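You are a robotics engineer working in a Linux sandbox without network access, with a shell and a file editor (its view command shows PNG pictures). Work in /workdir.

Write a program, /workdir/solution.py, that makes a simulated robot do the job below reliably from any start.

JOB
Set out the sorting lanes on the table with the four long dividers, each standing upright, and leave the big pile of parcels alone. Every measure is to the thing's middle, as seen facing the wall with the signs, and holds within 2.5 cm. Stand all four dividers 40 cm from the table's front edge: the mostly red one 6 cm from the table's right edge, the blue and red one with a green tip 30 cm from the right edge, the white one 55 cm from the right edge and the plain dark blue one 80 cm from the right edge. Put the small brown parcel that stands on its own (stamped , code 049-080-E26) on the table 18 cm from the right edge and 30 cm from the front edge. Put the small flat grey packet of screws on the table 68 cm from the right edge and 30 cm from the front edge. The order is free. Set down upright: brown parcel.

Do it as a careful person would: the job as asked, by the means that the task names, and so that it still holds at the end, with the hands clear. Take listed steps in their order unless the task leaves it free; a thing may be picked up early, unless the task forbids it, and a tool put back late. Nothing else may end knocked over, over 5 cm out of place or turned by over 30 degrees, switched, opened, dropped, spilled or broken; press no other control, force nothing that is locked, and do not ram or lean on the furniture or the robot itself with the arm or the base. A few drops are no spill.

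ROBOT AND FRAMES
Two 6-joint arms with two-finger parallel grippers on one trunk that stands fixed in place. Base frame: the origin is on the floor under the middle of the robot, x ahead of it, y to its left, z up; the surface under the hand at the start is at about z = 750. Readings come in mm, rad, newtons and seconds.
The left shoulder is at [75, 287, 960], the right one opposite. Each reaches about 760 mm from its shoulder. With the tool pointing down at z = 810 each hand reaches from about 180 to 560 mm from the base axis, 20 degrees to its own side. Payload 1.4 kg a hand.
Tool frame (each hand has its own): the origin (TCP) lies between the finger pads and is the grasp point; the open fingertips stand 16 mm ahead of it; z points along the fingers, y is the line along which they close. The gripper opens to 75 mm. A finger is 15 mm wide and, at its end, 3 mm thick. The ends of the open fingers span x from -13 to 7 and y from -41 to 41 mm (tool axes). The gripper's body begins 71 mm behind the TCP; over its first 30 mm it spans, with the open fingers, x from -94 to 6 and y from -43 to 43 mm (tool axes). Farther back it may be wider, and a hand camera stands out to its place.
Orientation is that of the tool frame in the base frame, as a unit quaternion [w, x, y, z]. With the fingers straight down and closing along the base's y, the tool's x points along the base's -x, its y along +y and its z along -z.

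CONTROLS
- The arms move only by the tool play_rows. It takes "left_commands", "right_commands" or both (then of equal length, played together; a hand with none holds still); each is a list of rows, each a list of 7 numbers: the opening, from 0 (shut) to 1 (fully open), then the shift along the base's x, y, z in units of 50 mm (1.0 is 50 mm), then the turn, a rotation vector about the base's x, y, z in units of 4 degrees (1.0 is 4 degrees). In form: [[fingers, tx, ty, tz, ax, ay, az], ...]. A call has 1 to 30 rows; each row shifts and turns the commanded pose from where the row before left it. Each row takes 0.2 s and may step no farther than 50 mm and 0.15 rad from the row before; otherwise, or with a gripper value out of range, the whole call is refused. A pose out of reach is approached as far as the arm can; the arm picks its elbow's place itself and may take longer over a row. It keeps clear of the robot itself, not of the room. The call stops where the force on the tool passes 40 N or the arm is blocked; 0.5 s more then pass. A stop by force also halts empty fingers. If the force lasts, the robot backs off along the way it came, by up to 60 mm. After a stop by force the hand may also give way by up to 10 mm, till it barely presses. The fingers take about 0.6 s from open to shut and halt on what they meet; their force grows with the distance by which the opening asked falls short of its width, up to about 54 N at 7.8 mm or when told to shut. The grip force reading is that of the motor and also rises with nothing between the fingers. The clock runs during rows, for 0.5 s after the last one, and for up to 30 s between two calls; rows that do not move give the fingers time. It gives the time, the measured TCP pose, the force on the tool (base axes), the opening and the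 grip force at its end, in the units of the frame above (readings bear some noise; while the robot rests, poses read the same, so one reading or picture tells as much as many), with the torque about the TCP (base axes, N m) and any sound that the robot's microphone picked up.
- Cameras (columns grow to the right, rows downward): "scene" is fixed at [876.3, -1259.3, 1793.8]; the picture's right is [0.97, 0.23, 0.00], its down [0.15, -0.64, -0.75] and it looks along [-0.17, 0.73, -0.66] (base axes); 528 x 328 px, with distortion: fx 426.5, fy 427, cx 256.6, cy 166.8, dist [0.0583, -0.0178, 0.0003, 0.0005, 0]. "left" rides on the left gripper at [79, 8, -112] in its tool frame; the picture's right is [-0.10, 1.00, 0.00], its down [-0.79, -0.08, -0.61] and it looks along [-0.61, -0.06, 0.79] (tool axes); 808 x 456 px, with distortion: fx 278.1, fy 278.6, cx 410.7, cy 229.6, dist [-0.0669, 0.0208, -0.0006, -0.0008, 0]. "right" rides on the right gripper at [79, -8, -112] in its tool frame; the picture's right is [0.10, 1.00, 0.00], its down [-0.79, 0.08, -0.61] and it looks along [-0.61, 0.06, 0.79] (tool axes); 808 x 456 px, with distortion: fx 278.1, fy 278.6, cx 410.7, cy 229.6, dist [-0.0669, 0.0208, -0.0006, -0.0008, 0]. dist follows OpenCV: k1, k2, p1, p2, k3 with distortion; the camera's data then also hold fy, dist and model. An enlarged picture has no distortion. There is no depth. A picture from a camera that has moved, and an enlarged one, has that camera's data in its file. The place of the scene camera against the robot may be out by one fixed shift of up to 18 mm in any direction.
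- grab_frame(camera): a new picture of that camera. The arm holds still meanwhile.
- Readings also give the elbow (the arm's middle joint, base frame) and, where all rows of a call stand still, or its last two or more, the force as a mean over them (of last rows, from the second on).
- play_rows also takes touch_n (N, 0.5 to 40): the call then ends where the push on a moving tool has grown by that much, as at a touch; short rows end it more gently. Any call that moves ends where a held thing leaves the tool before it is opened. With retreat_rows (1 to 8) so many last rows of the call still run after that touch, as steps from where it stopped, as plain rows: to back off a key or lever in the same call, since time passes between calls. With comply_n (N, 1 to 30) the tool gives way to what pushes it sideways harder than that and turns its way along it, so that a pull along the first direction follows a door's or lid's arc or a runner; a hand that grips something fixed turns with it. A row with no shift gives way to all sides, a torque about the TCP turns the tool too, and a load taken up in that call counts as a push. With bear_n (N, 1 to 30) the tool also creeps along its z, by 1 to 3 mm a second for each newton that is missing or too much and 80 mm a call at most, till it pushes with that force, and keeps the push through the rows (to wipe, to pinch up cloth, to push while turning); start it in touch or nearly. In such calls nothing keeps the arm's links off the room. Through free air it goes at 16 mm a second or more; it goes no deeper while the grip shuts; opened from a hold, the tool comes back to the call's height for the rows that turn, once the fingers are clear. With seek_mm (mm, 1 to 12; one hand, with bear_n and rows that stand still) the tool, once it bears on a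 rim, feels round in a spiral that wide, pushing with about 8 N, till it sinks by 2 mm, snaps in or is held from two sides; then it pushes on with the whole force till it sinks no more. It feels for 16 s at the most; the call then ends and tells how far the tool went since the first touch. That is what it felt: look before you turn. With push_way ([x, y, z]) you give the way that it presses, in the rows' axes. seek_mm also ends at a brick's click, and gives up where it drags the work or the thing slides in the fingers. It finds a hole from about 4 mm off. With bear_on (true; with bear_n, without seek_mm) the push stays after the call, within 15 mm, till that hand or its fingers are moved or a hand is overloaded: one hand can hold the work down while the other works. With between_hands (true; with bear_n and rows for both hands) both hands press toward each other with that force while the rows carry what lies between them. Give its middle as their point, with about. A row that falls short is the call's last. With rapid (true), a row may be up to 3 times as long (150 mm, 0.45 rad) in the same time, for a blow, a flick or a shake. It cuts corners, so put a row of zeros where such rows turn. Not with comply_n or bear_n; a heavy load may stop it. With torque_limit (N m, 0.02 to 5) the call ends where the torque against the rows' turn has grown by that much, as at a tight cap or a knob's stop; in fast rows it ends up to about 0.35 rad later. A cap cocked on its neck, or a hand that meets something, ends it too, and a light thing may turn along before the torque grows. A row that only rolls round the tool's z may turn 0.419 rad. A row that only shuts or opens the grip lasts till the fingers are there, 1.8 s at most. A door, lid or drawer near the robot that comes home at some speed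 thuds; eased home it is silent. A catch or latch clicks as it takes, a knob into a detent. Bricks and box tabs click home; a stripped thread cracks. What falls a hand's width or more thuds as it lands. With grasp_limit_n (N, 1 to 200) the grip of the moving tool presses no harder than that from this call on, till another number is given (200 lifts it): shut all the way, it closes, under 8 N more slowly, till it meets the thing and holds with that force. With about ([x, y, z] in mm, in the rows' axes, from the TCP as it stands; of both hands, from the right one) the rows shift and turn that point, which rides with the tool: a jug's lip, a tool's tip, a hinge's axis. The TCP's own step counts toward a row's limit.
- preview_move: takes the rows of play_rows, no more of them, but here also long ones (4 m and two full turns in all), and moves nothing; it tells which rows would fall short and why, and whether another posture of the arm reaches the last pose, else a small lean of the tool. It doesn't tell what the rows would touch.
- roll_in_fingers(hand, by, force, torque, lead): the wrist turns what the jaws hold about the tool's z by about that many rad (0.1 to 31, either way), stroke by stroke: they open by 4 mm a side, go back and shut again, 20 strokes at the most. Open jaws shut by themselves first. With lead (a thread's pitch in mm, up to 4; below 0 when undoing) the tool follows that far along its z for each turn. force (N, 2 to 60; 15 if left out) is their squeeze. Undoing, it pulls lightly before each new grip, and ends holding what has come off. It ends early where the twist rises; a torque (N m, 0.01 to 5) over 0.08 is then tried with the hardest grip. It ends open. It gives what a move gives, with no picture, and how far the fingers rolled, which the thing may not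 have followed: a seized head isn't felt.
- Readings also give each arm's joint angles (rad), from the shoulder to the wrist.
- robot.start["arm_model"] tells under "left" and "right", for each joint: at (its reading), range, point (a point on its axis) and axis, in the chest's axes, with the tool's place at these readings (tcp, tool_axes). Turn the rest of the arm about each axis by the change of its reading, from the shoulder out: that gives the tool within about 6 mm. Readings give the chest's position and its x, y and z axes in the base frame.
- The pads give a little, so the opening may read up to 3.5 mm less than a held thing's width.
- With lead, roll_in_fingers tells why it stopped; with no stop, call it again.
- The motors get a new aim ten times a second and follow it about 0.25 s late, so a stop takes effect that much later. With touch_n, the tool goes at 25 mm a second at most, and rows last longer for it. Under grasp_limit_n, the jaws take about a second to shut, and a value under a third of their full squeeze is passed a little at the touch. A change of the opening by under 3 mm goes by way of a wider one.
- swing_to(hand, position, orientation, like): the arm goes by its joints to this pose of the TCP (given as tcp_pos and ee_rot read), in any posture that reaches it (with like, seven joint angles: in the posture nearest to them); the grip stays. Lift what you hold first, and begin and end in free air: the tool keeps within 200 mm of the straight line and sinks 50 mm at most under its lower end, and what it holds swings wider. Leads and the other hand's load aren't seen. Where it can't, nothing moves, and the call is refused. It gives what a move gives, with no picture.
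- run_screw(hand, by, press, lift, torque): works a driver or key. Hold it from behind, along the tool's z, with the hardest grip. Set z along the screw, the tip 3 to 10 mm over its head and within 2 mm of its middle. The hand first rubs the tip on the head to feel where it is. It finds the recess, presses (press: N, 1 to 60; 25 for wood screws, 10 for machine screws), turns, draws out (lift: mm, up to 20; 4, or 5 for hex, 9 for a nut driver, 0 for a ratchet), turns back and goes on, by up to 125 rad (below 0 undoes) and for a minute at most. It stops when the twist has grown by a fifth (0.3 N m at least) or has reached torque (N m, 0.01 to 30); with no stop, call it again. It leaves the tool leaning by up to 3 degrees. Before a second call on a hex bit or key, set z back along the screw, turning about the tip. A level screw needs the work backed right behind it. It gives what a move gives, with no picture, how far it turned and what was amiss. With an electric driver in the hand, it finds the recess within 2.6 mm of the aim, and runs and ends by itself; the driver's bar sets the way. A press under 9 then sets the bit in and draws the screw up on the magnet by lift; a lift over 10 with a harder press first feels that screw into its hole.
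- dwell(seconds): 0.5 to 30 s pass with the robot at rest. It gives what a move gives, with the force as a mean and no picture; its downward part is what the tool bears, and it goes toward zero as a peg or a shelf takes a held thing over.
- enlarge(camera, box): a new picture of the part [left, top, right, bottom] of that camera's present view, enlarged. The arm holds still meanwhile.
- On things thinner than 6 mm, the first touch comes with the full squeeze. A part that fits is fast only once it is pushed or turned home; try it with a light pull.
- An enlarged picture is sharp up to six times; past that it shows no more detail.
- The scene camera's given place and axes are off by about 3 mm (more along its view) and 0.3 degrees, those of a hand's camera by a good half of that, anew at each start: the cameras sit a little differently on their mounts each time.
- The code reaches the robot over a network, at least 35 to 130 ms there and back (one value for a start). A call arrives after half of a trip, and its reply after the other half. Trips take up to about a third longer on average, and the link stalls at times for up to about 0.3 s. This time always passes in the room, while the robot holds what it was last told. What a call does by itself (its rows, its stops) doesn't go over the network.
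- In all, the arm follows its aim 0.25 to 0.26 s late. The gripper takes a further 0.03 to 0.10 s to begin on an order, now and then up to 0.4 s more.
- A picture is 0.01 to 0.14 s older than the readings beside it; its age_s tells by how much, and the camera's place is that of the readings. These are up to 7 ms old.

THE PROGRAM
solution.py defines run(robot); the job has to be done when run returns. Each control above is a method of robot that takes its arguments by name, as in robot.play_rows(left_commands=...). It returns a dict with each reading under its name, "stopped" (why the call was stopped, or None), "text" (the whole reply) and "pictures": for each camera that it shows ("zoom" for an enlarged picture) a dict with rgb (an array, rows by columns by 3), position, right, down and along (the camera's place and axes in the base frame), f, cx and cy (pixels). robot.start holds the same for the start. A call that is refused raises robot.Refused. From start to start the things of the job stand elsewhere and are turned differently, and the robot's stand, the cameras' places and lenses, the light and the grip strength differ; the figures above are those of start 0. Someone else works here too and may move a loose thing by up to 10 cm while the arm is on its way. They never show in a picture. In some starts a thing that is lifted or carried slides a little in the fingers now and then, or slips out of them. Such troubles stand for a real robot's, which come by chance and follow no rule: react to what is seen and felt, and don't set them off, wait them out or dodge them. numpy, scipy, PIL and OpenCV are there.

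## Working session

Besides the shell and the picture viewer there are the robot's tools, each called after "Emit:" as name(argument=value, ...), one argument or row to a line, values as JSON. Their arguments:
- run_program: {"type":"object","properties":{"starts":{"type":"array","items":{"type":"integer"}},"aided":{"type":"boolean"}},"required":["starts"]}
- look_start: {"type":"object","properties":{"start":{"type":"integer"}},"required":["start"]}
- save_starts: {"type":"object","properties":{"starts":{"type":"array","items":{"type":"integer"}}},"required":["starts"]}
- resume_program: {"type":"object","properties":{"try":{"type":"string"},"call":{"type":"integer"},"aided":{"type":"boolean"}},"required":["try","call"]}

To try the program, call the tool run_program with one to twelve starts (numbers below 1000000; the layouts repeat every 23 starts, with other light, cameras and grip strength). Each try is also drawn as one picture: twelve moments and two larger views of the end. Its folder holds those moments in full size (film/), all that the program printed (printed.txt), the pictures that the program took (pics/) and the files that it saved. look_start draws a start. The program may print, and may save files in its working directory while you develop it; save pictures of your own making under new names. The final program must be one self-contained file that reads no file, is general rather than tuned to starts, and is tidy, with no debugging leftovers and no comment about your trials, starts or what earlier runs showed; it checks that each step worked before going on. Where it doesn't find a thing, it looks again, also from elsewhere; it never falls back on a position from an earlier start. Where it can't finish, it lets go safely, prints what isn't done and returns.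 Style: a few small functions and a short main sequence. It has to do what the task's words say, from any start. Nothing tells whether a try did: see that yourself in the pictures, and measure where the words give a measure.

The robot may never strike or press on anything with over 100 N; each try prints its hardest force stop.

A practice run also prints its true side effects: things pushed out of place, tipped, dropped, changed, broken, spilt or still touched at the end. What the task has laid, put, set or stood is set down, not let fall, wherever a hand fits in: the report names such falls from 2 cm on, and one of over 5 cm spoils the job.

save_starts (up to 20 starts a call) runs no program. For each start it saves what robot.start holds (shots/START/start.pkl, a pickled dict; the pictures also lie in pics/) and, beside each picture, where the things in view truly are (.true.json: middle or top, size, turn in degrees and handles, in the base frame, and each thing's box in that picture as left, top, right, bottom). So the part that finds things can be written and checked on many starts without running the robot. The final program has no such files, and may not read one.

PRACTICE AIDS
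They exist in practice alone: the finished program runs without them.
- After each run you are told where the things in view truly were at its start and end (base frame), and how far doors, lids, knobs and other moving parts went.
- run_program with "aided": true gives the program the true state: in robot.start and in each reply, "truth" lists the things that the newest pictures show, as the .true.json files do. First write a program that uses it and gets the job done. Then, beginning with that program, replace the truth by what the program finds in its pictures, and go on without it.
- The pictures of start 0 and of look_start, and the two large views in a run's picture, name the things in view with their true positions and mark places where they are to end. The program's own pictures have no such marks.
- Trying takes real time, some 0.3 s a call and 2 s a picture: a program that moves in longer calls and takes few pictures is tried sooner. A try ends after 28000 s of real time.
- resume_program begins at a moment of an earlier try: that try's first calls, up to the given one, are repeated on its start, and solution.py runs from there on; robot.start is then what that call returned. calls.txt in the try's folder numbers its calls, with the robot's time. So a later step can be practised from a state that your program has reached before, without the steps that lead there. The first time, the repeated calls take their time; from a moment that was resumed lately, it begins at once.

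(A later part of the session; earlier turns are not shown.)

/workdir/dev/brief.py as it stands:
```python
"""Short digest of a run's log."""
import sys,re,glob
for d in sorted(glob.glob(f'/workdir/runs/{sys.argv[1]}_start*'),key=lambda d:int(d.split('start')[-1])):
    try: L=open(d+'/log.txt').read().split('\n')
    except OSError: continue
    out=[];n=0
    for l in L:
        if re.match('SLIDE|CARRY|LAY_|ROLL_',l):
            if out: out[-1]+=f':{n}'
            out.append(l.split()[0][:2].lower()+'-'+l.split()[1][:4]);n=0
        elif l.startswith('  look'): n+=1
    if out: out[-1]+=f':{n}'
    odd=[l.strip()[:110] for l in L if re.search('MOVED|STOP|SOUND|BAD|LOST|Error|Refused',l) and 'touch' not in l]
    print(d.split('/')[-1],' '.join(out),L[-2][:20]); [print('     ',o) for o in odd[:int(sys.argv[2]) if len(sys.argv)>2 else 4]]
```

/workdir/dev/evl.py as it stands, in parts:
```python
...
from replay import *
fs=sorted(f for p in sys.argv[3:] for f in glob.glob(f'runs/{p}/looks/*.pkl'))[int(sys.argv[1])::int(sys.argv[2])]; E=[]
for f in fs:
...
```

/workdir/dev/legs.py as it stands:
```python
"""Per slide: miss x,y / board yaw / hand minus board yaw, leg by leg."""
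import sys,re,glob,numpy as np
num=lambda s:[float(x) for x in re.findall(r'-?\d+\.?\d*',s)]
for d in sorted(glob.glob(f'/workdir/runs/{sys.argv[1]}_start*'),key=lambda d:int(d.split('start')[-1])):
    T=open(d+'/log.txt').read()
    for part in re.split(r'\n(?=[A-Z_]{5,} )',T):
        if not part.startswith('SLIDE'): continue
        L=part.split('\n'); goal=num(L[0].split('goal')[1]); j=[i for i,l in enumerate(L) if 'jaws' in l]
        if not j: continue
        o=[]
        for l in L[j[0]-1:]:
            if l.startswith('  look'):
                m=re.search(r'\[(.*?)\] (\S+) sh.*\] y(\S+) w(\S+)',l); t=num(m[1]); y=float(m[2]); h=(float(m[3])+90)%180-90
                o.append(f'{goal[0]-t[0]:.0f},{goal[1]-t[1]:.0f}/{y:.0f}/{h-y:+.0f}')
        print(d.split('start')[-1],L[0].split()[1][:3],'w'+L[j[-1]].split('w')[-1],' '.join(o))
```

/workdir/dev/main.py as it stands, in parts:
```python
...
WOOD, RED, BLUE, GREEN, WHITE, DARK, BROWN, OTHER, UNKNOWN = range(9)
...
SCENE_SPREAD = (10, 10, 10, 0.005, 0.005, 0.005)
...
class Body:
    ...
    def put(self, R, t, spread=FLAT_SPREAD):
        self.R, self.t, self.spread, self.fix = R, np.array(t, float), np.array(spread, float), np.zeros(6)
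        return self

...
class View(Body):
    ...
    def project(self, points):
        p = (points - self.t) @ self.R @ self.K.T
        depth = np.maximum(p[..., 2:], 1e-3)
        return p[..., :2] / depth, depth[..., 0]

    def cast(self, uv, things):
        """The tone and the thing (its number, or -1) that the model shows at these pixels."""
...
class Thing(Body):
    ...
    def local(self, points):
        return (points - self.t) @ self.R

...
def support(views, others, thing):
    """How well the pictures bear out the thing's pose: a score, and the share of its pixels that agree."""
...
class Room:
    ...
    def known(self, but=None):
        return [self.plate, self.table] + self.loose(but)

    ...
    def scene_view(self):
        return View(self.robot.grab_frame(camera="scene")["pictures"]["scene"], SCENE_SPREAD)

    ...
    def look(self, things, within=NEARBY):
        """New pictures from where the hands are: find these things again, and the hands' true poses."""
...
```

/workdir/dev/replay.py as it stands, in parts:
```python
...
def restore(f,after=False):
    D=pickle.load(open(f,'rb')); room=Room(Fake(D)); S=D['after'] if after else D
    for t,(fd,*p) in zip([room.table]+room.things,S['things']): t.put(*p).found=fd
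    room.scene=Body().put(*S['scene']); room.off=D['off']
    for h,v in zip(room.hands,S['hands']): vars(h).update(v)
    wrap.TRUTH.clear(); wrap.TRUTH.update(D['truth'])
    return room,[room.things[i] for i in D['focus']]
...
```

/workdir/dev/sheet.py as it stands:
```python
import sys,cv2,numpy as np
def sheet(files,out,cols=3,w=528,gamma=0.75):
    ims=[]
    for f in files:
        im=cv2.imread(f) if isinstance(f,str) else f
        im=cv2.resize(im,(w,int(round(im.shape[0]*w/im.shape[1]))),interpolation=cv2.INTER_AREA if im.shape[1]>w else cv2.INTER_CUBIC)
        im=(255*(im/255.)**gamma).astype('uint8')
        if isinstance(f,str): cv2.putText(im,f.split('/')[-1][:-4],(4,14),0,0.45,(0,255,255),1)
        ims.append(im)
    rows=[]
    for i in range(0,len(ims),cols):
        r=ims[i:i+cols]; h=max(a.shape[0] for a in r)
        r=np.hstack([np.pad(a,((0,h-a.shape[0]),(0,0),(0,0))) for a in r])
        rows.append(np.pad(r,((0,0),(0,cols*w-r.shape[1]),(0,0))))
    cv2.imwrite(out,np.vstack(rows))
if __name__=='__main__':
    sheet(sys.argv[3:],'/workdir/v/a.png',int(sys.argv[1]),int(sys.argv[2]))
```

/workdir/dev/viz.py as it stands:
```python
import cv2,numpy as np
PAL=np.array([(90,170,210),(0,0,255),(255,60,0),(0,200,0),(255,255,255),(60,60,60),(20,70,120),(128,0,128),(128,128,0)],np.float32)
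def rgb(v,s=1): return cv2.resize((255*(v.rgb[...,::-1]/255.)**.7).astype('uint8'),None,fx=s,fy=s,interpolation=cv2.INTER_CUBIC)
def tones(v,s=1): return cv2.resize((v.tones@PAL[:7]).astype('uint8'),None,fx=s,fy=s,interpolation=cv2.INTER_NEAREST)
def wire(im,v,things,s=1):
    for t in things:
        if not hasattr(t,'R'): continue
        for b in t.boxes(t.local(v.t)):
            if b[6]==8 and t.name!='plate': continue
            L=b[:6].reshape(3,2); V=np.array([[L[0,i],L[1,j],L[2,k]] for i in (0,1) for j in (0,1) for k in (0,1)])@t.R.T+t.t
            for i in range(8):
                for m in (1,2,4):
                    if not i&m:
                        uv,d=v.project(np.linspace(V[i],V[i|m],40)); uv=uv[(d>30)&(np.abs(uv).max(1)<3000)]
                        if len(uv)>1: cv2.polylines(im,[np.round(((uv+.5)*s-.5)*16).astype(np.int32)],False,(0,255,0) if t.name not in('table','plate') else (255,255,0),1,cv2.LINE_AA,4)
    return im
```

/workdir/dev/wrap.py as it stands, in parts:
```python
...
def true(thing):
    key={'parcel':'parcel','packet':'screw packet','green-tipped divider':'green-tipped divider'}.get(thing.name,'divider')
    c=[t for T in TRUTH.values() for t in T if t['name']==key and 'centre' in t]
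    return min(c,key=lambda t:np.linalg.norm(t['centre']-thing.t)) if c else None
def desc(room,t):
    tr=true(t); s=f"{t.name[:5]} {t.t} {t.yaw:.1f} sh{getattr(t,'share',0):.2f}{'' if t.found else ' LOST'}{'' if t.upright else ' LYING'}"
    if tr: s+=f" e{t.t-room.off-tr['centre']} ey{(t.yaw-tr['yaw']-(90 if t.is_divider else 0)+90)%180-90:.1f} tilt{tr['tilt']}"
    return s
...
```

Emit:
run_program(
  starts=[211,219,226,228,207,209,213,216,217,220,221,225],
  aided=true,
)

```text
start 211: the program ran to its end; ended at 404 s after 363 calls; force stops 0; side effects: none; picture: runs/045_start211/film.png
truly, at the start (base frame, mm): divider middle [686.0, -418.0, 786.0], turned -90.0 degrees; sorting table top [795.0, -50.0, 750.0], turned -90.0 degrees; parcel middle [350.0, -260.0, 790.0], turned 0.0 degrees; green-tipped divider middle [628.0, -70.0, 786.0], turned -90.0 degrees; divider middle [652.0, 84.0, 786.0], turned -90.0 degrees; screw packet middle [432.0, 194.0, 758.0], turned 75.0 degrees; divider middle [291.0, 164.0, 801.0], turned -90.0 degrees
truly, at the end (base frame, mm): divider middle [568.0, -501.0, 786.0], turned -89.0 degrees; sorting table top [795.0, -50.0, 750.0], turned -90.0 degrees; parcel middle [469.0, -377.0, 790.0], turned -2.0 degrees; green-tipped divider middle [568.0, -262.0, 786.0], turned -92.0 degrees; divider middle [568.0, -15.0, 786.0], turned -91.0 degrees; screw packet middle [469.0, 124.0, 758.0], turned -1.0 degrees; divider middle [573.0, 237.0, 786.0], turned -91.0 degrees

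start 219: the program ran to its end; ended at 425 s after 386 calls; force stops 0; side effects: none; picture: runs/045_start219/film.png
truly, at the start (base frame, mm): divider middle [433.0, -239.0, 759.0], turned 0.0 degrees; sorting table top [845.0, 50.0, 750.0], turned -90.0 degrees; parcel middle [400.0, -159.0, 790.0], turned -1.0 degrees; green-tipped divider middle [545.0, -11.0, 786.0], turned -90.0 degrees; divider middle [554.0, 211.0, 786.0], turned -90.0 degrees; screw packet middle [493.0, 342.0, 758.0], turned -27.0 degrees; divider middle [701.0, 506.0, 786.0], turned -90.0 degrees
truly, at the end (base frame, mm): divider middle [620.0, -401.0, 786.0], turned -90.0 degrees; sorting table top [845.0, 50.0, 750.0], turned -90.0 degrees; parcel middle [514.0, -278.0, 790.0], turned 2.0 degrees; green-tipped divider middle [620.0, -161.0, 786.0], turned -91.0 degrees; divider middle [620.0, 88.0, 786.0], turned -90.0 degrees; screw packet middle [521.0, 219.0, 758.0], turned 1.0 degrees; divider middle [620.0, 340.0, 786.0], turned -89.0 degrees

start 226: the program ran to its end; ended at 370 s after 336 calls; force stops 0; side effects: none; picture: runs/045_start226/film.png
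truly, at the start (base frame, mm): divider middle [656.0, -307.0, 786.0], turned -92.0 degrees; sorting table top [795.0, 0.0, 750.0], turned -90.0 degrees; parcel middle [350.0, -210.0, 790.0], turned 0.0 degrees; green-tipped divider middle [595.0, 7.0, 786.0], turned -90.0 degrees; divider middle [443.0, 117.0, 761.0], turned -180.0 degrees; screw packet middle [385.0, 269.0, 758.0], turned -69.0 degrees; divider middle [606.0, 422.0, 786.0], turned -90.0 degrees
truly, at the end (base frame, mm): divider middle [569.0, -452.0, 786.0], turned -91.0 degrees; parcel middle [471.0, -326.0, 790.0], turned -2.0 degrees; green-tipped divider middle [569.0, -205.0, 786.0], turned -91.0 degrees; divider middle [572.0, 41.0, 786.0], turned -89.0 degrees; screw packet middle [467.0, 164.0, 758.0], turned 1.0 degrees; divider middle [570.0, 287.0, 786.0], turned -90.0 degrees

start 228: the program ran to its end; ended at 389 s after 381 calls; force stops 0; side effects: none; picture: runs/045_start228/film.png
truly, at the start (base frame, mm): divider middle [695.0, -366.0, 786.0], turned -90.0 degrees; sorting table top [795.0, 0.0, 750.0], turned -90.0 degrees; parcel middle [350.0, -210.0, 790.0], turned 0.0 degrees; green-tipped divider middle [541.0, -38.0, 786.0], turned -90.0 degrees; divider middle [598.0, 191.0, 771.0], turned -63.0 degrees; screw packet middle [528.0, 289.0, 758.0], turned -171.0 degrees; divider middle [476.0, 484.0, 786.0], turned -90.0 degrees
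truly, at the end (base frame, mm): divider middle [567.0, -448.0, 786.0], turned -89.0 degrees; sorting table top [795.0, 0.0, 750.0], turned -90.0 degrees; parcel middle [477.0, -332.0, 790.0], turned 0.0 degrees; green-tipped divider middle [569.0, -215.0, 786.0], turned -92.0 degrees; divider middle [570.0, 37.0, 786.0], turned -90.0 degrees; screw packet middle [471.0, 173.0, 758.0], turned -180.0 degrees; divider middle [566.0, 287.0, 786.0], turned -91.0 degrees

start 207: the program ran to its end; ended at 267 s after 259 calls; force stops 0; side effects: none; picture: runs/045_start207/film.png
truly, at the start (base frame, mm): divider middle [685.0, -332.0, 786.0], turned -90.0 degrees; sorting table top [795.0, -50.0, 750.0], turned -90.0 degrees; parcel middle [350.0, -260.0, 790.0], turned 0.0 degrees; green-tipped divider middle [632.0, -135.0, 786.0], turned -90.0 degrees; divider middle [633.0, 59.0, 786.0], turned -90.0 degrees; screw packet middle [311.0, 254.0, 758.0], turned -10.0 degrees; divider middle [658.0, 401.0, 786.0], turned -90.0 degrees
truly, at the end (base frame, mm): divider middle [574.0, -501.0, 786.0], turned -91.0 degrees; sorting table top [795.0, -50.0, 750.0], turned -90.0 degrees; parcel middle [474.0, -377.0, 790.0], turned -1.0 degrees; green-tipped divider middle [570.0, -256.0, 786.0], turned -90.0 degrees; divider middle [570.0, -11.0, 786.0], turned -91.0 degrees; screw packet middle [471.0, 123.0, 758.0], turned -1.0 degrees; divider middle [571.0, 237.0, 786.0], turned -91.0 degrees

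start 209: the program ran to its end; ended at 273 s after 249 calls; force stops 0; side effects: none; picture: runs/045_start209/film.png
truly, at the start (base frame, mm): divider middle [625.0, -279.0, 786.0], turned -90.0 degrees; sorting table top [745.0, 0.0, 750.0], turned -90.0 degrees; parcel middle [300.0, -210.0, 790.0], turned 0.0 degrees; green-tipped divider middle [534.0, -4.0, 786.0], turned -90.0 degrees; divider middle [537.0, 72.0, 786.0], turned -90.0 degrees; screw packet middle [385.0, 236.0, 758.0], turned 82.0 degrees; divider middle [566.0, 392.0, 786.0], turned -90.0 degrees
truly, at the end (base frame, mm): divider middle [534.0, -450.0, 786.0], turned -91.0 degrees; parcel middle [422.0, -325.0, 790.0], turned -1.0 degrees; green-tipped divider middle [532.0, -209.0, 786.0], turned -91.0 degrees; divider middle [531.0, 43.0, 786.0], turned -91.0 degrees; screw packet middle [423.0, 174.0, 758.0], turned -1.0 degrees; divider middle [533.0, 287.0, 786.0], turned -91.0 degrees

start 213: the program ran to its end; ended at 272 s after 262 calls; force stops 0; side effects: none; picture: runs/045_start213/film.png
truly, at the start (base frame, mm): divider middle [642.0, -386.0, 786.0], turned -90.0 degrees; sorting table top [745.0, 0.0, 750.0], turned -90.0 degrees; parcel middle [300.0, -210.0, 790.0], turned 0.0 degrees; green-tipped divider middle [646.0, -50.0, 786.0], turned -90.0 degrees; divider middle [537.0, 126.0, 786.0], turned -90.0 degrees; screw packet middle [419.0, 282.0, 758.0], turned 37.0 degrees; divider middle [639.0, 399.0, 786.0], turned -90.0 degrees
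truly, at the end (base frame, mm): divider middle [529.0, -453.0, 786.0], turned -90.0 degrees; parcel middle [426.0, -335.0, 790.0], turned -2.0 degrees; green-tipped divider middle [531.0, -209.0, 786.0], turned -90.0 degrees; divider middle [533.0, 38.0, 786.0], turned -91.0 degrees; screw packet middle [423.0, 173.0, 758.0], turned 0.0 degrees; divider middle [532.0, 288.0, 786.0], turned -91.0 degrees

start 216: the program ran to its end; ended at 283 s after 269 calls; force stops 0; side effects: none; picture: runs/045_start216/film.png
truly, at the start (base frame, mm): divider middle [715.0, -259.0, 786.0], turned -90.0 degrees; parcel middle [400.0, -160.0, 790.0], turned 0.0 degrees; green-tipped divider middle [649.0, -80.0, 786.0], turned -90.0 degrees; divider middle [569.0, 114.0, 786.0], turned -90.0 degrees; screw packet middle [343.0, 306.0, 758.0], turned 154.0 degrees; divider middle [514.0, 454.0, 786.0], turned -90.0 degrees
truly, at the end (base frame, mm): divider middle [623.0, -400.0, 786.0], turned -90.0 degrees; parcel middle [526.0, -279.0, 790.0], turned -1.0 degrees; green-tipped divider middle [622.0, -163.0, 786.0], turned -91.0 degrees; divider middle [621.0, 88.0, 786.0], turned -89.0 degrees; screw packet middle [520.0, 217.0, 758.0], turned -180.0 degrees; divider middle [619.0, 337.0, 786.0], turned -91.0 degrees

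start 217: the program ran to its end; ended at 318 s after 301 calls; force stops 0; side effects: none; picture: runs/045_start217/film.png
truly, at the start (base frame, mm): divider middle [546.0, -288.0, 786.0], turned -90.0 degrees; sorting table top [795.0, 50.0, 750.0], turned -90.0 degrees; parcel middle [350.0, -160.0, 790.0], turned 0.0 degrees; green-tipped divider middle [636.0, -50.0, 786.0], turned -90.0 degrees; divider middle [593.0, 217.0, 786.0], turned -90.0 degrees; screw packet middle [339.0, 397.0, 758.0], turned -51.0 degrees; divider middle [460.0, 485.0, 786.0], turned -90.0 degrees
truly, at the end (base frame, mm): divider middle [568.0, -403.0, 786.0], turned -92.0 degrees; sorting table top [795.0, 50.0, 750.0], turned -90.0 degrees; parcel middle [472.0, -278.0, 790.0], turned -1.0 degrees; green-tipped divider middle [570.0, -164.0, 786.0], turned -91.0 degrees; divider middle [574.0, 87.0, 786.0], turned -91.0 degrees; screw packet middle [470.0, 222.0, 758.0], turned 0.0 degrees; divider middle [567.0, 338.0, 786.0], turned -92.0 degrees

start 220: the program ran to its end; ended at 309 s after 278 calls; force stops 0; side effects: none; picture: runs/045_start220/film.png
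truly, at the start (base frame, mm): divider middle [706.0, -244.0, 786.0], turned -90.0 degrees; sorting table top [845.0, 50.0, 750.0], turned -90.0 degrees; parcel middle [400.0, -160.0, 790.0], turned 0.0 degrees; green-tipped divider middle [538.0, -70.0, 786.0], turned -90.0 degrees; divider middle [534.0, 240.0, 786.0], turned -90.0 degrees; screw packet middle [501.0, 358.0, 758.0], turned -36.0 degrees; divider middle [538.0, 485.0, 786.0], turned -90.0 degrees
truly, at the end (base frame, mm): divider middle [625.0, -404.0, 786.0], turned -91.0 degrees; parcel middle [526.0, -283.0, 790.0], turned -1.0 degrees; green-tipped divider middle [620.0, -163.0, 786.0], turned -91.0 degrees; divider middle [622.0, 89.0, 786.0], turned -91.0 degrees; screw packet middle [519.0, 220.0, 758.0], turned 0.0 degrees; divider middle [620.0, 339.0, 786.0], turned -91.0 degrees

start 221: the program ran to its end; ended at 377 s after 331 calls; force stops 0; side effects: none; picture: runs/045_start221/film.png
truly, at the start (base frame, mm): divider middle [657.0, -265.0, 786.0], turned -90.0 degrees; sorting table top [795.0, 50.0, 750.0], turned -90.0 degrees; parcel middle [350.0, -160.0, 790.0], turned 0.0 degrees; green-tipped divider middle [668.0, 46.0, 786.0], turned -90.0 degrees; divider middle [695.0, 253.0, 786.0], turned -90.0 degrees; screw packet middle [513.0, 372.0, 758.0], turned -93.0 degrees; divider middle [678.0, 528.0, 786.0], turned -90.0 degrees
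truly, at the end (base frame, mm): divider middle [569.0, -403.0, 786.0], turned -91.0 degrees; sorting table top [795.0, 50.0, 750.0], turned -90.0 degrees; parcel middle [472.0, -280.0, 790.0], turned -1.0 degrees; green-tipped divider middle [570.0, -164.0, 786.0], turned -91.0 degrees; divider middle [572.0, 88.0, 786.0], turned -91.0 degrees; screw packet middle [466.0, 216.0, 758.0], turned 179.0 degrees; divider middle [570.0, 337.0, 786.0], turned -90.0 degrees

start 225: the program ran to its end; ended at 309 s after 288 calls; force stops 0; side effects: none; picture: runs/045_start225/film.png
truly, at the start (base frame, mm): divider middle [620.0, -364.0, 786.0], turned -90.0 degrees; sorting table top [845.0, 0.0, 750.0], turned -90.0 degrees; parcel middle [400.0, -210.0, 790.0], turned 0.0 degrees; green-tipped divider middle [550.0, -74.0, 786.0], turned -90.0 degrees; divider middle [684.0, 157.0, 786.0], turned -90.0 degrees; screw packet middle [347.0, 276.0, 758.0], turned -47.0 degrees; divider middle [580.0, 447.0, 786.0], turned -90.0 degrees
truly, at the end (base frame, mm): divider middle [621.0, -451.0, 786.0], turned -90.0 degrees; parcel middle [525.0, -331.0, 790.0], turned -1.0 degrees; green-tipped divider middle [621.0, -210.0, 786.0], turned -91.0 degrees; divider middle [619.0, 37.0, 786.0], turned -90.0 degrees; screw packet middle [520.0, 169.0, 758.0], turned 0.0 degrees; divider middle [621.0, 289.0, 786.0], turned -91.0 degrees
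```

```bash
cd /workdir; python3 dev/brief.py 045 6; python3 dev/legs.py 045 | cut -c1-200; cat runs/045*/printed.txt
```

```text
045_start207 sl-red:6 ca-parc:3 sl-gree:5 sl-whit:5 ca-pack:3 sl-blue:6 done 653s
045_start209 sl-red:6 ca-parc:3 sl-gree:6 sl-whit:4 ca-pack:3 sl-blue:5 done 674s
045_start211 sl-red:6 ca-parc:3 la-blue:4 sl-gree:6 sl-whit:5 ca-pack:5 ro-blue:3 sl-blue:7 done 919s
045_start213 sl-red:5 ca-parc:3 sl-gree:6 sl-whit:5 ca-pack:3 sl-blue:6 done 638s
045_start216 sl-red:6 ca-parc:3 sl-gree:5 sl-whit:6 ca-pack:3 sl-blue:7 done 670s
045_start217 sl-red:5 ca-parc:3 sl-gree:5 sl-whit:5 sl-whit:5 ca-pack:3 sl-blue:9 done 774s
      BAD white [495. 218. 786.] -0.1 sh0.84 e[-95.   1.   0.] ey-0.1 tilt0
      BAD white [495. 217. 786.] -0.0 sh0.85 e[-95.   0.   0.] ey-0.0 tilt0
      BAD white [495. 217. 786.] 0.1 sh0.85 e[-95.   0.   0.] ey0.1 tilt0
      BAD white [495. 217. 786.] 0.0 sh0.85 e[-95.   0.   0.] ey0.0 tilt0
045_start219 ca-parc:3 la-red:4 ro-red:3 sl-red:6 ca-parc:3 sl-gree:6 sl-whit:5 ca-pack:3 sl-blue:7 done 917s
045_start220 sl-red:6 ca-parc:3 sl-gree:5 sl-whit:6 ca-pack:3 sl-blue:7 done 702s
045_start221 sl-red:6 ca-parc:3 ca-parc:3 sl-gree:7 sl-whit:6 ca-pack:3 sl-blue:9 done 833s
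045_start225 sl-red:5 ca-parc:3 sl-gree:6 sl-whit:5 ca-pack:3 ca-pack:3 sl-blue:6 done 731s
      STOP 197 stopped in row 8 (left hand): the held thing left the tool; the commanded pose is now the measured on
045_start226 sl-red:6 ca-parc:3 sl-gree:6 la-whit:4 ro-whit:3 sl-whit:4 ca-pack:3 sl-blue:5 done 857s
045_start228 sl-red:8 ca-parc:5 sl-gree:6 la-whit:4 ro-whit:3 sl-whit:4 ca-pack:3 sl-blue:9 done 881s
207 red w6.8 -115,-168/-0/-0 -79,-110/-1/-5 -39,-53/-1/-4 -5,1/-1/-4
207 gre w6.8 -62,-125/0/+0 -31,-62/0/-5 1,-3/-0/-5
207 whi w6.5 -62,-70/0/+0 -27,-21/-0/-4 2,1/-1/-4
207 blu w6.8 -88,-162/0/-0 -56,-104/1/-6 -24,-46/0/-6 -1,-1/-1/-6
209 red w6.6 -93,-170/-0/+0 -59,-109/-1/-4 -24,-44/-1/-4 -2,-1/-1/-4
209 gre w6.5 -2,-205/-0/-0 0,-133/-2/-4 0,-61/-1/-4 0,0/-1/-4
209 whi w6.5 -5,-32/-0/+0 2,-3/-1/-4
209 blu w7.0 -34,-102/-0/-0 -15,-33/-0/-6 -2,2/-1/-5
211 red w6.8 -117,-84/-0/-0 -69,-46/-1/-5 -12,-7/-2/-5 -5,1/1/+5
211 gre w6.5 -60,-192/-0/-0 -39,-122/-2/-4 -18,-54/-1/-4 0,2/-2/-4
211 whi w6.6 -84,-96/-0/+0 -43,-42/-1/-4 0,4/-2/-4
211 blu w7.0 0,-236/3/+0 2,-162/-1/-6 3,-88/-1/-6 5,-14/-1/-6 -2,2/-2/-6
213 red w6.8 -111,-65/-0/+0 -57,-31/-0/-5 0,3/0/-6
213 gre w7.6 -114,-161/0/+0 -75,-100/0/-7 -37,-40/0/-7 0,2/-0/-7
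213 whi w6.4 -5,-88/0/+0 -1,-15/-0/-4 0,1/-1/-4
213 blu w6.4 -107,-111/0/-0 -67,-61/-0/-4 -12,-12/-1/-4 0,1/-1/-4
216 red w7.2 -93,-142/0/-0 -56,-84/0/-6 -19,-25/-0/-6 -1,-1/-0/-7
216 gre w7.2 -27,-80/-0/+0 -6,-17/-0/-6 -1,3/-1/-5
216 whi w6.8 52,-26/-0/-0 38,2/-1/-4 13,2/-0/+5 1,1/1/+5
216 blu w6.4 107,-116/-0/-0 69,-132/1/+3 45,-69/-1/-4 20,-11/-1/-4 1,2/-1/-4
217 red w6.5 23,-112/-0/+0 10,-43/-1/-4 4,1/-1/-4
217 gre w6.8 -65,-111/-0/+0 -30,-49/-1/-4 2,3/-1/-5
217 whi w7.6 72,-129/-0/-0 47,-73/0/-7 -94,-14/-0/-7
217 whi w7.5 -95,-14/-0/+0 -31,-5/-2/-6 -5,0/-1/+8
217 blu w7.6 112,-146/-0/-0 51,-166/0/+6 31,-178/1/+6 15,-182/0/-8 13,-113/-1/-7 4,-45/-1/-7 2,1/-2/-7
219 red w6.4 -2,-208/-0/+0 0,-139/-1/-4 2,-65/-1/-4 -2,0/-1/-5
219 gre w7.0 74,-149/0/-0 48,-84/-0/-6 21,-20/-0/-6 -2,1/-1/-6
219 whi w6.4 65,-123/-0/+0 32,-62/-0/-4 -1,-2/-0/-5
219 blu w6.4 -84,-167/-0/-0 -82,-97/-1/-4 -81,-27/-0/-4 -12,1/-1/-4 -2,-2/0/+4
220 red w7.4 -84,-155/0/+0 -51,-96/0/-7 -19,-34/-0/-7 -2,3/-1/-7
220 gre w7.0 83,-89/-0/+0 39,-31/-1/-5 2,4/-1/-5
220 whi w6.5 87,-149/-0/+0 53,-91/-0/-5 20,-28/-0/-5 -1,1/-1/-4
220 blu w7.4 83,-143/-0/+0 76,-146/0/+6 52,-82/0/-7 29,-20/-0/-7 2,3/-1/-7
221 red w7.3 -89,-135/-0/+0 -52,-79/0/-7 -14,-21/-0/-7 -2,2/-1/-7
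221 gre w6.8 -100,-207/-0/+0 -73,-151/0/-5 -47,-87/-0/-5 -11,-22/-1/-6 -1,4/-1/-6
221 whi w7.3 -125,-166/-0/-0 -85,-114/0/-7 -45,-59/-0/-7 -3,-1/-1/-7
221 blu w7.3 -108,-189/-0/+0 -108,-122/0/-7 -107,-49/0/-7 -45,-21/-1/-6 -2,3/-2/-6 -2,7/-1/+7 -2,1/0/+7
225 red w7.5 1,-86/-0/+0 0,-19/0/-7 -1,0/-0/-7
225 gre w6.4 71,-136/0/+0 43,-73/-1/-3 12,-8/-0/-4 0,1/-1/-4
225 whi w6.6 -64,-118/-0/-0 -35,-59/-0/-5 1,2/-1/-5
225 blu w6.6 39,-158/-0/-0 22,-91/0/-5 9,-21/0/-5 0,1/-1/-5
226 red w7.6 -87,-143/-2/-0 -52,-85/-1/-7 -17,-26/-1/-7 1,0/-1/-7
226 gre w6.8 -25,-218/-0/+0 -14,-144/-1/-5 -8,-72/-1/-5 1,-3/-1/-5
226 whi w6.3 -4,50/2/+0 -3,-1/1/+4
226 blu w7.9 -37,-133/-0/-0 -33,-59/0/-8 -1,2/0/-8
228 red w6.9 -125,-85/0/+0 -71,-42/-1/-5 -15,-5/-1/-5 -6,1/1/+5 -5,3/0/-6 -1,-4/2/+6
228 gre w6.8 28,-173/0/-0 17,-100/-1/-5 5,-29/-1/-5 1,4/-2/-4
228 whi w6.5 -10,10/2/-0 -3,3/1/-6
228 blu w7.3 92,-197/-0/+0 42,-220/1/+5 16,-229/2/+6 15,-160/0/-7 10,-91/-0/-7 3,-23/-1/-6 1,0/-1/-6
```

```bash
cd /workdir; cut -c1-170 runs/045_start217/log.txt | grep -n -i "whi" | head -40; cat dev/t23.py; ls runs/045_start217/looks | tr '\n' ' '
```

```text
5:   white [590. 217. 786.] -0.1 sh0.85 e[1. 0. 0.] ey-0.1 tilt0
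8:look#14 gre[ -65. -111.] red[  23. -113.] blu[ 112. -146.] whi[  72. -129.] par[ 123. -121.] pac[ 132. -178.]
9:   BAD white [495. 218. 786.] -0.1 sh0.84 e[-95.   1.   0.] ey-0.1 tilt0
19:look#52 gre[ -64. -111.] red[5. 0.] blu[ 114. -146.] whi[  72. -129.] par[ 123. -121.] pac[ 132. -178.]
20:   BAD white [495. 217. 786.] -0.0 sh0.85 e[-95.   0.   0.] ey-0.0 tilt0
28:look#86 gre[ -65. -111.] red[4. 0.] blu[ 115. -146.] whi[  73. -129.] par[ 0. -3.] pac[ 132. -178.]
29:   BAD white [495. 217. 786.] 0.1 sh0.85 e[-95.   0.   0.] ey0.1 tilt0
38:look#125 gre[1. 3.] red[4. 1.] blu[ 115. -146.] whi[  73. -129.] par[-0. -3.] pac[ 132. -178.]
39:   BAD white [495. 217. 786.] 0.0 sh0.85 e[-95.   0.   0.] ey0.0 tilt0
40:SLIDE white divider goal [567.  89. 786.]
41:  look#131 white [495. 217. 786.] -0.0 sh0.86 e[-95.   0.   0.] ey-0.0 tilt0 | l [372.9 219.4 891.2] y-0.1 w30.0
42:  look#135 white [495. 218. 786.] -0.1 sh0.86 e[-95.   1.   0.] ey-0.1 tilt0 | l [374.3 216.7 853. ] y0.1 w30.0
44:  look#141 white [495. 218. 786.] -0.0 sh0.85 e[-95.   1.   0.] ey-0.0 tilt0 | l [373.7 216.7 791.2] y-0.4 w30.0
48:  look#152 white [520. 162. 786.] 0.2 sh0.83 e[-103.   -0.    0.] ey0.2 tilt1 | l [408.  161.5 789.3] y-6.7 w7.6
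49:  look#157 white [661. 103. 786.] -0.5 sh0.87 e[ 0. -0.  0.] ey-0.5 tilt1 | l [446.2 104.5 788.8] y-7.3 w7.6
50:look#165 gre[1. 3.] red[4. 1.] blu[ 114. -146.] whi[-94. -14.] par[-0. -3.] pac[ 130. -178.]
51:SLIDE white divider goal [567.  89. 786.]
52:  look#171 white [661. 103. 786.] -0.3 sh0.86 e[ 1. -0.  0.] ey-0.3 tilt0 | l [539.  108.7 889.5] y0.0 w29.8
53:  look#176 white [661. 103. 786.] -0.3 sh0.86 e[ 1. -0.  0.] ey-0.3 tilt0 | l [541.  103.4 852. ] y-0.3 w29.8
55:  look#182 white [662. 103. 786.] -0.3 sh0.86 e[ 1. -0.  0.] ey-0.3 tilt0 | l [539.5 103.7 789.6] y-0.3 w29.8
57:  look#189 white [598.  94. 786.] -2.1 sh0.90 e[-1. -0.  0.] ey-0.1 tilt0 | l [468.8  98.5 777.9] y-8.4 w7.6
58:  look#194 white [572.  89. 786.] -0.9 sh0.90 e[ 0. -0.  0.] ey0.1 tilt0 | l [441.4  89.2 780.7] y6.9 w7.6
59:look#202 gre[1. 2.] red[4. 1.] blu[ 114. -146.] whi[-4.  2.] par[-0. -3.] pac[ 131. -178.]
71:look#237 gre[1. 3.] red[4. 1.] blu[ 112. -146.] whi[-5.  2.] par[-0. -3.] pac[ 1. -3.]
86:look#301 gre[1. 3.] red[4. 1.] blu[1. 1.] whi[-5.  2.] par[-0. -3.] pac[ 1. -4.]
"""Where the support's hits (green) and misses (magenta) lie, for the true pose."""
import sys,pickle,glob; sys.path.insert(0,'/workdir/dev')
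from replay import *
ims=[]
for a in sys.argv[1:]:
    d,n,k=a.split(':'); room,focus=restore(f'runs/{d}/looks/{n}.pkl'); t=room.things[int(k)]; before=t.R,t.t,t.spread
    V=[]; f0=main.fit
    def fit(views,*a): V[:]=views; return f0(views,*a)
    main.fit=fit; room.look(focus); main.fit=f0
    print(a,wrap.desc(room,t)); others=room.known(but=t); print('  found',np.round(support(V,others,t),2).tolist())
    tr=wrap.true(t); t.put(before[0] if t.mirrored else turn(yaw=tr['yaw']),tr['centre']+room.off); print('  true',np.round(support(V,others,t),2).tolist())
    for v in V:
        im=rgb(v); uv=v.pixels.reshape(-1,2); shown,owner=v.cast(uv,others+[t]); own=(owner==len(others))&(shown!=WOOD)&(shown<OTHER)
        for p,s in zip(uv[own],shown[own]):
            T=v.tones[p[1],p[0]]; c=(0,255,0) if T[s]>.5 else (255,255,0) if T[DARK]>.5 else (255,0,255)
            cv2.circle(im,tuple(p),1 if v.stride>2 else 0,c,-1)
        ims.append(cv2.resize(im,(520,300),interpolation=cv2.INTER_AREA))
sheet(ims,'v/a.png',3,520,0.8)
014.pkl 020.pkl 024.pkl 030.pkl 039.pkl 044.pkl 052.pkl 058.pkl 063.pkl 071.pkl 086.pkl 092.pkl 097.pkl 105.pkl 112.pkl 117.pkl 125.pkl 131.pkl 135.pkl 141.pkl 152.pkl 157.pkl 165.pkl 171.pkl 176.pkl 182.pkl 189.pkl 194.pkl 202.pkl 208.pkl 212.pkl 221.pkl 237.pkl 243.pkl 248.pkl 257.pkl 268.pkl 273.pkl 278.pkl 283.pkl 288.pkl 293.pkl 301.pkl 
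```

```bash
cd /workdir; cat > dev/t28.py <<'EOF'
"""Support of a divider along its length, per view, with an overlay at two places."""
import sys,pickle,glob; sys.path.insert(0,'/workdir/dev')
from replay import *
d,n,k=sys.argv[1].split(':'); room,focus=restore(f'runs/{d}/looks/{n}.pkl'); t=room.things[int(k)]
print('before',t.t)
V=[]; f0=main.fit
def fit(views,things,free,r):
    V[:]=views; b=t.t.copy(); f0(views,things,free,r)
    if t in free: print('  fit',len(free),b,'->',t.t)
main.fit=fit; s0=main.support
def sup(views,others,thing):
    r=s0(views,others,thing)
    if thing is t: print('     sup',thing.t,'%.1f'%thing.yaw,np.round(r,2).tolist())
    return r
main.support=sup
room.look(focus,*[np.inf]*(len(focus)>1)); main.fit=f0; main.support=s0
print(wrap.desc(room,t)); others=room.known(but=t); tr=wrap.true(t); true=tr['centre']+room.off; found=t.t.copy(); R=t.R
for dx in range(-150,91,30):
    t.put(R,(true[0]+dx,*found[1:])); print(dx,np.round(support(V,others,t),2).tolist(),[np.round(support([v],others,t),2).tolist() for v in V])
ims=[]
for x in (true[0],found[0]):
    t.put(R,(x,*found[1:]))
    for v in V:
        im=rgb(v); uv=v.pixels.reshape(-1,2); shown,owner=v.cast(uv,others+[t]); own=(owner==len(others))&(shown!=WOOD)&(shown<OTHER)
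        own&=(shown!=WHITE)|np.isin(v.cast(uv,others)[0],(WOOD,RED,BLUE,GREEN,BROWN))
        for p,s in zip(uv[own],shown[own]):
            T=v.tones[p[1],p[0]]; c=(0,255,0) if T[s]>.5 else (255,255,0) if T[DARK]>.5 else (255,0,255)
            cv2.circle(im,tuple(p),1 if v.stride>2 else 0,c,-1)
        ims.append(cv2.resize(im,(660,380),interpolation=cv2.INTER_AREA))
sheet(ims,'v/a.png',3,660,1)
EOF
python3 dev/t28.py 045_start217:014:3
```

```text
before [590. 217. 786.]
  fit 8 [590. 217. 786.] -> [592. 217. 786.]
     sup [592. 217. 786.] -0.1 [46.34, 0.83]
     sup [550. 220. 786.] 0.0 [40.97, 0.79]
     sup [140. 220. 786.] 0.0 [27.63, 0.74]
     sup [960. 210. 786.] 0.0 [13.48, 0.63]
  fit 1 [550. 220. 786.] -> [592. 217. 786.]
     sup [592. 217. 786.] -0.1 [46.31, 0.83]
     sup [550. 200. 771.] -3.0 [17.02, 0.53]
     sup [120. 200. 771.] 3.0 [9.32, 0.45]
     sup [120. 120. 771.] 21.0 [5.75, 0.37]
  fit 1 [550. 200. 771.] -> [545. 207. 780.]
     sup [545. 207. 780.] -0.1 [24.25, 0.62]
  fit 1 [550. 200. 771.] -> [537. 187. 759.]
     sup [537. 187. 759.] -0.1 [13.81, 0.51]
     sup [592. 217. 786.] -0.1 [46.34, 0.83]
     sup [622. 217. 786.] -0.1 [42.79, 0.81]
     sup [562. 217. 786.] -0.1 [42.63, 0.8]
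     sup [652. 217. 786.] -0.1 [40.53, 0.8]
     sup [532. 217. 786.] -0.1 [45.0, 0.82]
     sup [682. 217. 786.] -0.1 [38.07, 0.79]
     sup [502. 218. 786.] -0.1 [47.11, 0.84]
     sup [502. 218. 786.] -0.1 [47.11, 0.84]
     sup [510. 217. 786.] -0.1 [46.69, 0.84]
     sup [494. 218. 786.] -0.1 [46.97, 0.84]
     sup [518. 217. 786.] -0.1 [46.05, 0.83]
     sup [486. 218. 786.] -0.1 [46.36, 0.84]
     sup [526. 217. 786.] -0.1 [45.51, 0.83]
     sup [478. 218. 786.] -0.1 [46.01, 0.84]
     sup [502. 218. 786.] -0.1 [47.11, 0.84]
  fit 8 [502. 218. 786.] -> [495. 218. 786.]
white [495. 218. 786.] -0.1 sh0.84 e[-95.   1.   0.] ey-0.1 tilt0
-150 [44.79, 0.83] [[18.85, 0.92], [4.21, 0.6], [19.98, 0.81]]
-120 [45.66, 0.84] [[18.85, 0.92], [4.28, 0.61], [20.72, 0.81]]
-90 [47.12, 0.84] [[18.85, 0.92], [4.32, 0.61], [21.9, 0.83]]
-60 [45.21, 0.83] [[18.85, 0.92], [4.32, 0.61], [20.55, 0.8]]
-30 [42.72, 0.8] [[18.85, 0.92], [3.78, 0.57], [19.27, 0.77]]
0 [46.5, 0.83] [[18.85, 0.92], [6.61, 0.75], [20.23, 0.79]]
30 [42.81, 0.81] [[18.63, 0.91], [4.34, 0.65], [19.04, 0.77]]
60 [40.67, 0.8] [[17.36, 0.89], [3.46, 0.61], [18.7, 0.76]]
90 [38.2, 0.79] [[15.18, 0.86], [2.82, 0.58], [18.51, 0.76]]
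```

View /workdir/v/a.png

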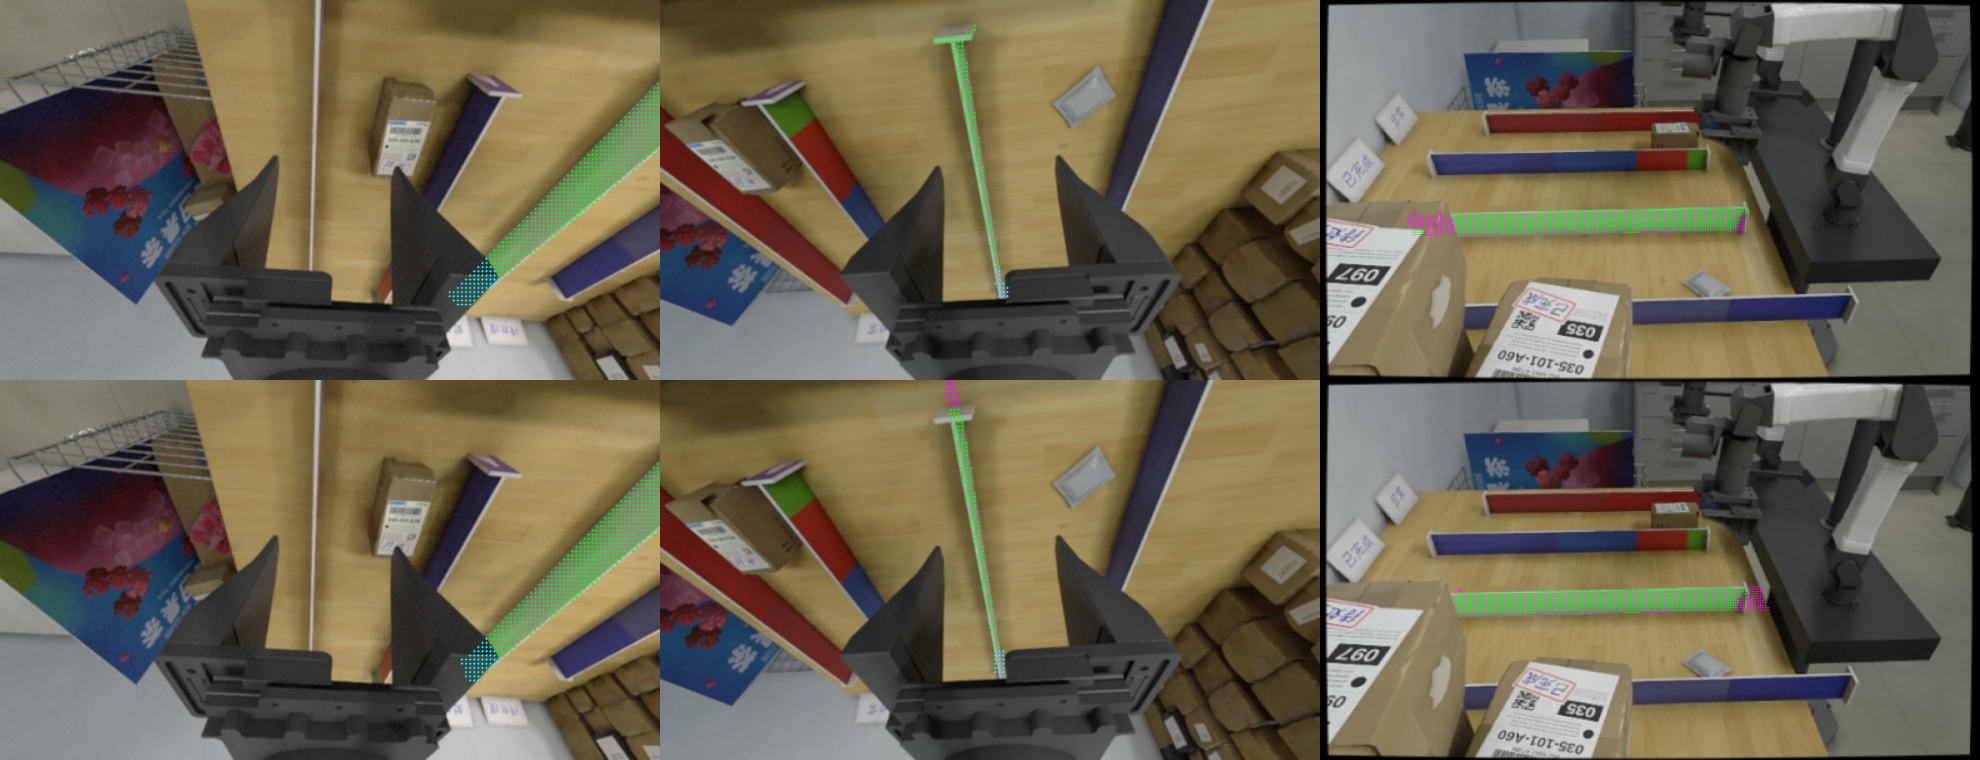

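```bash
cd /workdir; cat dev/sheet.py; cat > dev/t29.py <<'EOF'
"""Scene pictures with the pile's box drawn in."""
import sys,pickle,glob,re; sys.path.insert(0,'/workdir/dev')
from replay import *
box=eval(sys.argv[1]); ims=[]; seen=set()
for d in sorted(glob.glob('runs/03[457]_start*')+glob.glob('runs/045_start*')):
    f=sorted(glob.glob(d+'/looks/*.pkl'))[0]; room,_=restore(f); v=room.scene_view().put(room.scene.R,room.scene.t,SCENE_SPREAD)
    eye=room.table.local(v.t); n=int(d.split('start')[-1])
    if len(sys.argv)<3: print(n,n%23,eye); continue
    if n not in eval(sys.argv[2]) or n in seen: continue
    seen.add(n); im=cv2.resize(rgb(v),None,fx=1.25,fy=1.25)
    for b in box:
        P=np.array(list(product(b[0:2],b[2:4],b[4:6])),float)
        for i in range(8):
            for j in range(i):
                if (P[i]!=P[j]).sum()==1:
                    uv,dep=v.project(np.linspace(P[i],P[j],40)@room.table.R.T+room.table.t); uv=uv[dep>50]*1.25
                    cv2.polylines(im,[uv.astype(np.int32)],False,(0,255,0),1)
    cv2.putText(im,f'{n} {eye}',(5,18),0,.55,(0,0,255),2); ims.append(im)
if ims: sheet(ims,'v/a.png',3,660,1)
EOF
python3 dev/t29.py '[]' | sort -k2,2n | awk '{printf "%s | ", $0} NR%3==0{print ""}'
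```

```text
import sys,cv2,numpy as np
def sheet(files,out,cols=3,w=528,gamma=0.75):
    ims=[]
    for f in files:
        im=cv2.imread(f) if isinstance(f,str) else f
        im=cv2.resize(im,(w,int(round(im.shape[0]*w/im.shape[1]))),interpolation=cv2.INTER_AREA if im.shape[1]>w else cv2.INTER_CUBIC)
        im=(255*(im/255.)**gamma).astype('uint8')
        if isinstance(f,str): cv2.putText(im,f.split('/')[-1][:-4],(4,14),0,0.45,(0,255,255),1)
        ims.append(im)
    rows=[]
    for i in range(0,len(ims),cols):
        r=ims[i:i+cols]; h=max(a.shape[0] for a in r)
        r=np.hstack([np.pad(a,((0,h-a.shape[0]),(0,0),(0,0))) for a in r])
        rows.append(np.pad(r,((0,0),(0,cols*w-r.shape[1]),(0,0))))
    cv2.imwrite(out,np.vstack(rows))
if __name__=='__main__':
    sheet(sys.argv[3:],'/workdir/v/a.png',int(sys.argv[1]),int(sys.argv[2]))
0 0 [ 702. -695. 1040.] | 207 0 [ 594. -470.  781.] | 1 1 [ 864. 1358.  796.] | 
2 2 [ 773. 1506. 1233.] | 209 2 [ 867. 1324.  853.] | 3 3 [ 470. 1335.  993.] | 
211 4 [ 224. 1513.  819.] | 27 4 [-167. 1239. 1423.] | 4 4 [ 874. -277.  918.] | 
50 4 [ 746. 1285. 1000.] | 5 5 [ 864. -232.  950.] | 213 6 [ 886. 1125. 1043.] | 
6 6 [ 557. -445.  797.] | 7 7 [ 870. -395.  765.] | 8 8 [ 506. -215. 1043.] | 
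216 9 [ 233. 1476.  813.] | 9 9 [ 762. -483.  712.] | 10 10 [ 861. 1246.  934.] | 
217 10 [ 330. 1494.  736.] | 11 11 [ 611. -148. 1084.] | 12 12 [ 569. -436.  872.] | 
219 12 [ 813. -404.  805.] | 58 12 [ 324. 1258. 1063.] | 13 13 [ 658. -472.  731.] | 
220 13 [ 461. 1340.  924.] | 14 14 [ 775. -448.  736.] | 221 14 [ 633. -490.  730.] | 
15 15 [ 766. -274.  990.] | 15 15 [ 767. -274.  990.] | 16 16 [ 896. 1367.  817.] | 
16 16 [ 899. 1365.  815.] | 17 17 [ 754. 1285. 1367.] | 17 17 [ 754. 1285. 1367.] | 
18 18 [ 670. -659. 1110.] | 225 18 [ 841. 1113. 1084.] | 19 19 [ 809. 1156. 1066.] | 
226 19 [ 635. 1418.  866.] | 42 19 [ -99. 1273. 1359.] | 65 19 [ 859. -717.  960.] | 
20 20 [ 875. 1255.  929.] | 21 21 [ 382. -297.  981.] | 228 21 [ 901. -217.  944.] | 
44 21 [ 519. 1428.  889.] | 22 22 [ 319. 1532.  753.] | 
```

```bash
cd /workdir; python3 dev/t29.py '[(330,1100,1230,1700,0,500)]' '(217,216,22,211,16,226,207,18,228)'
```

```text
(no output)
```

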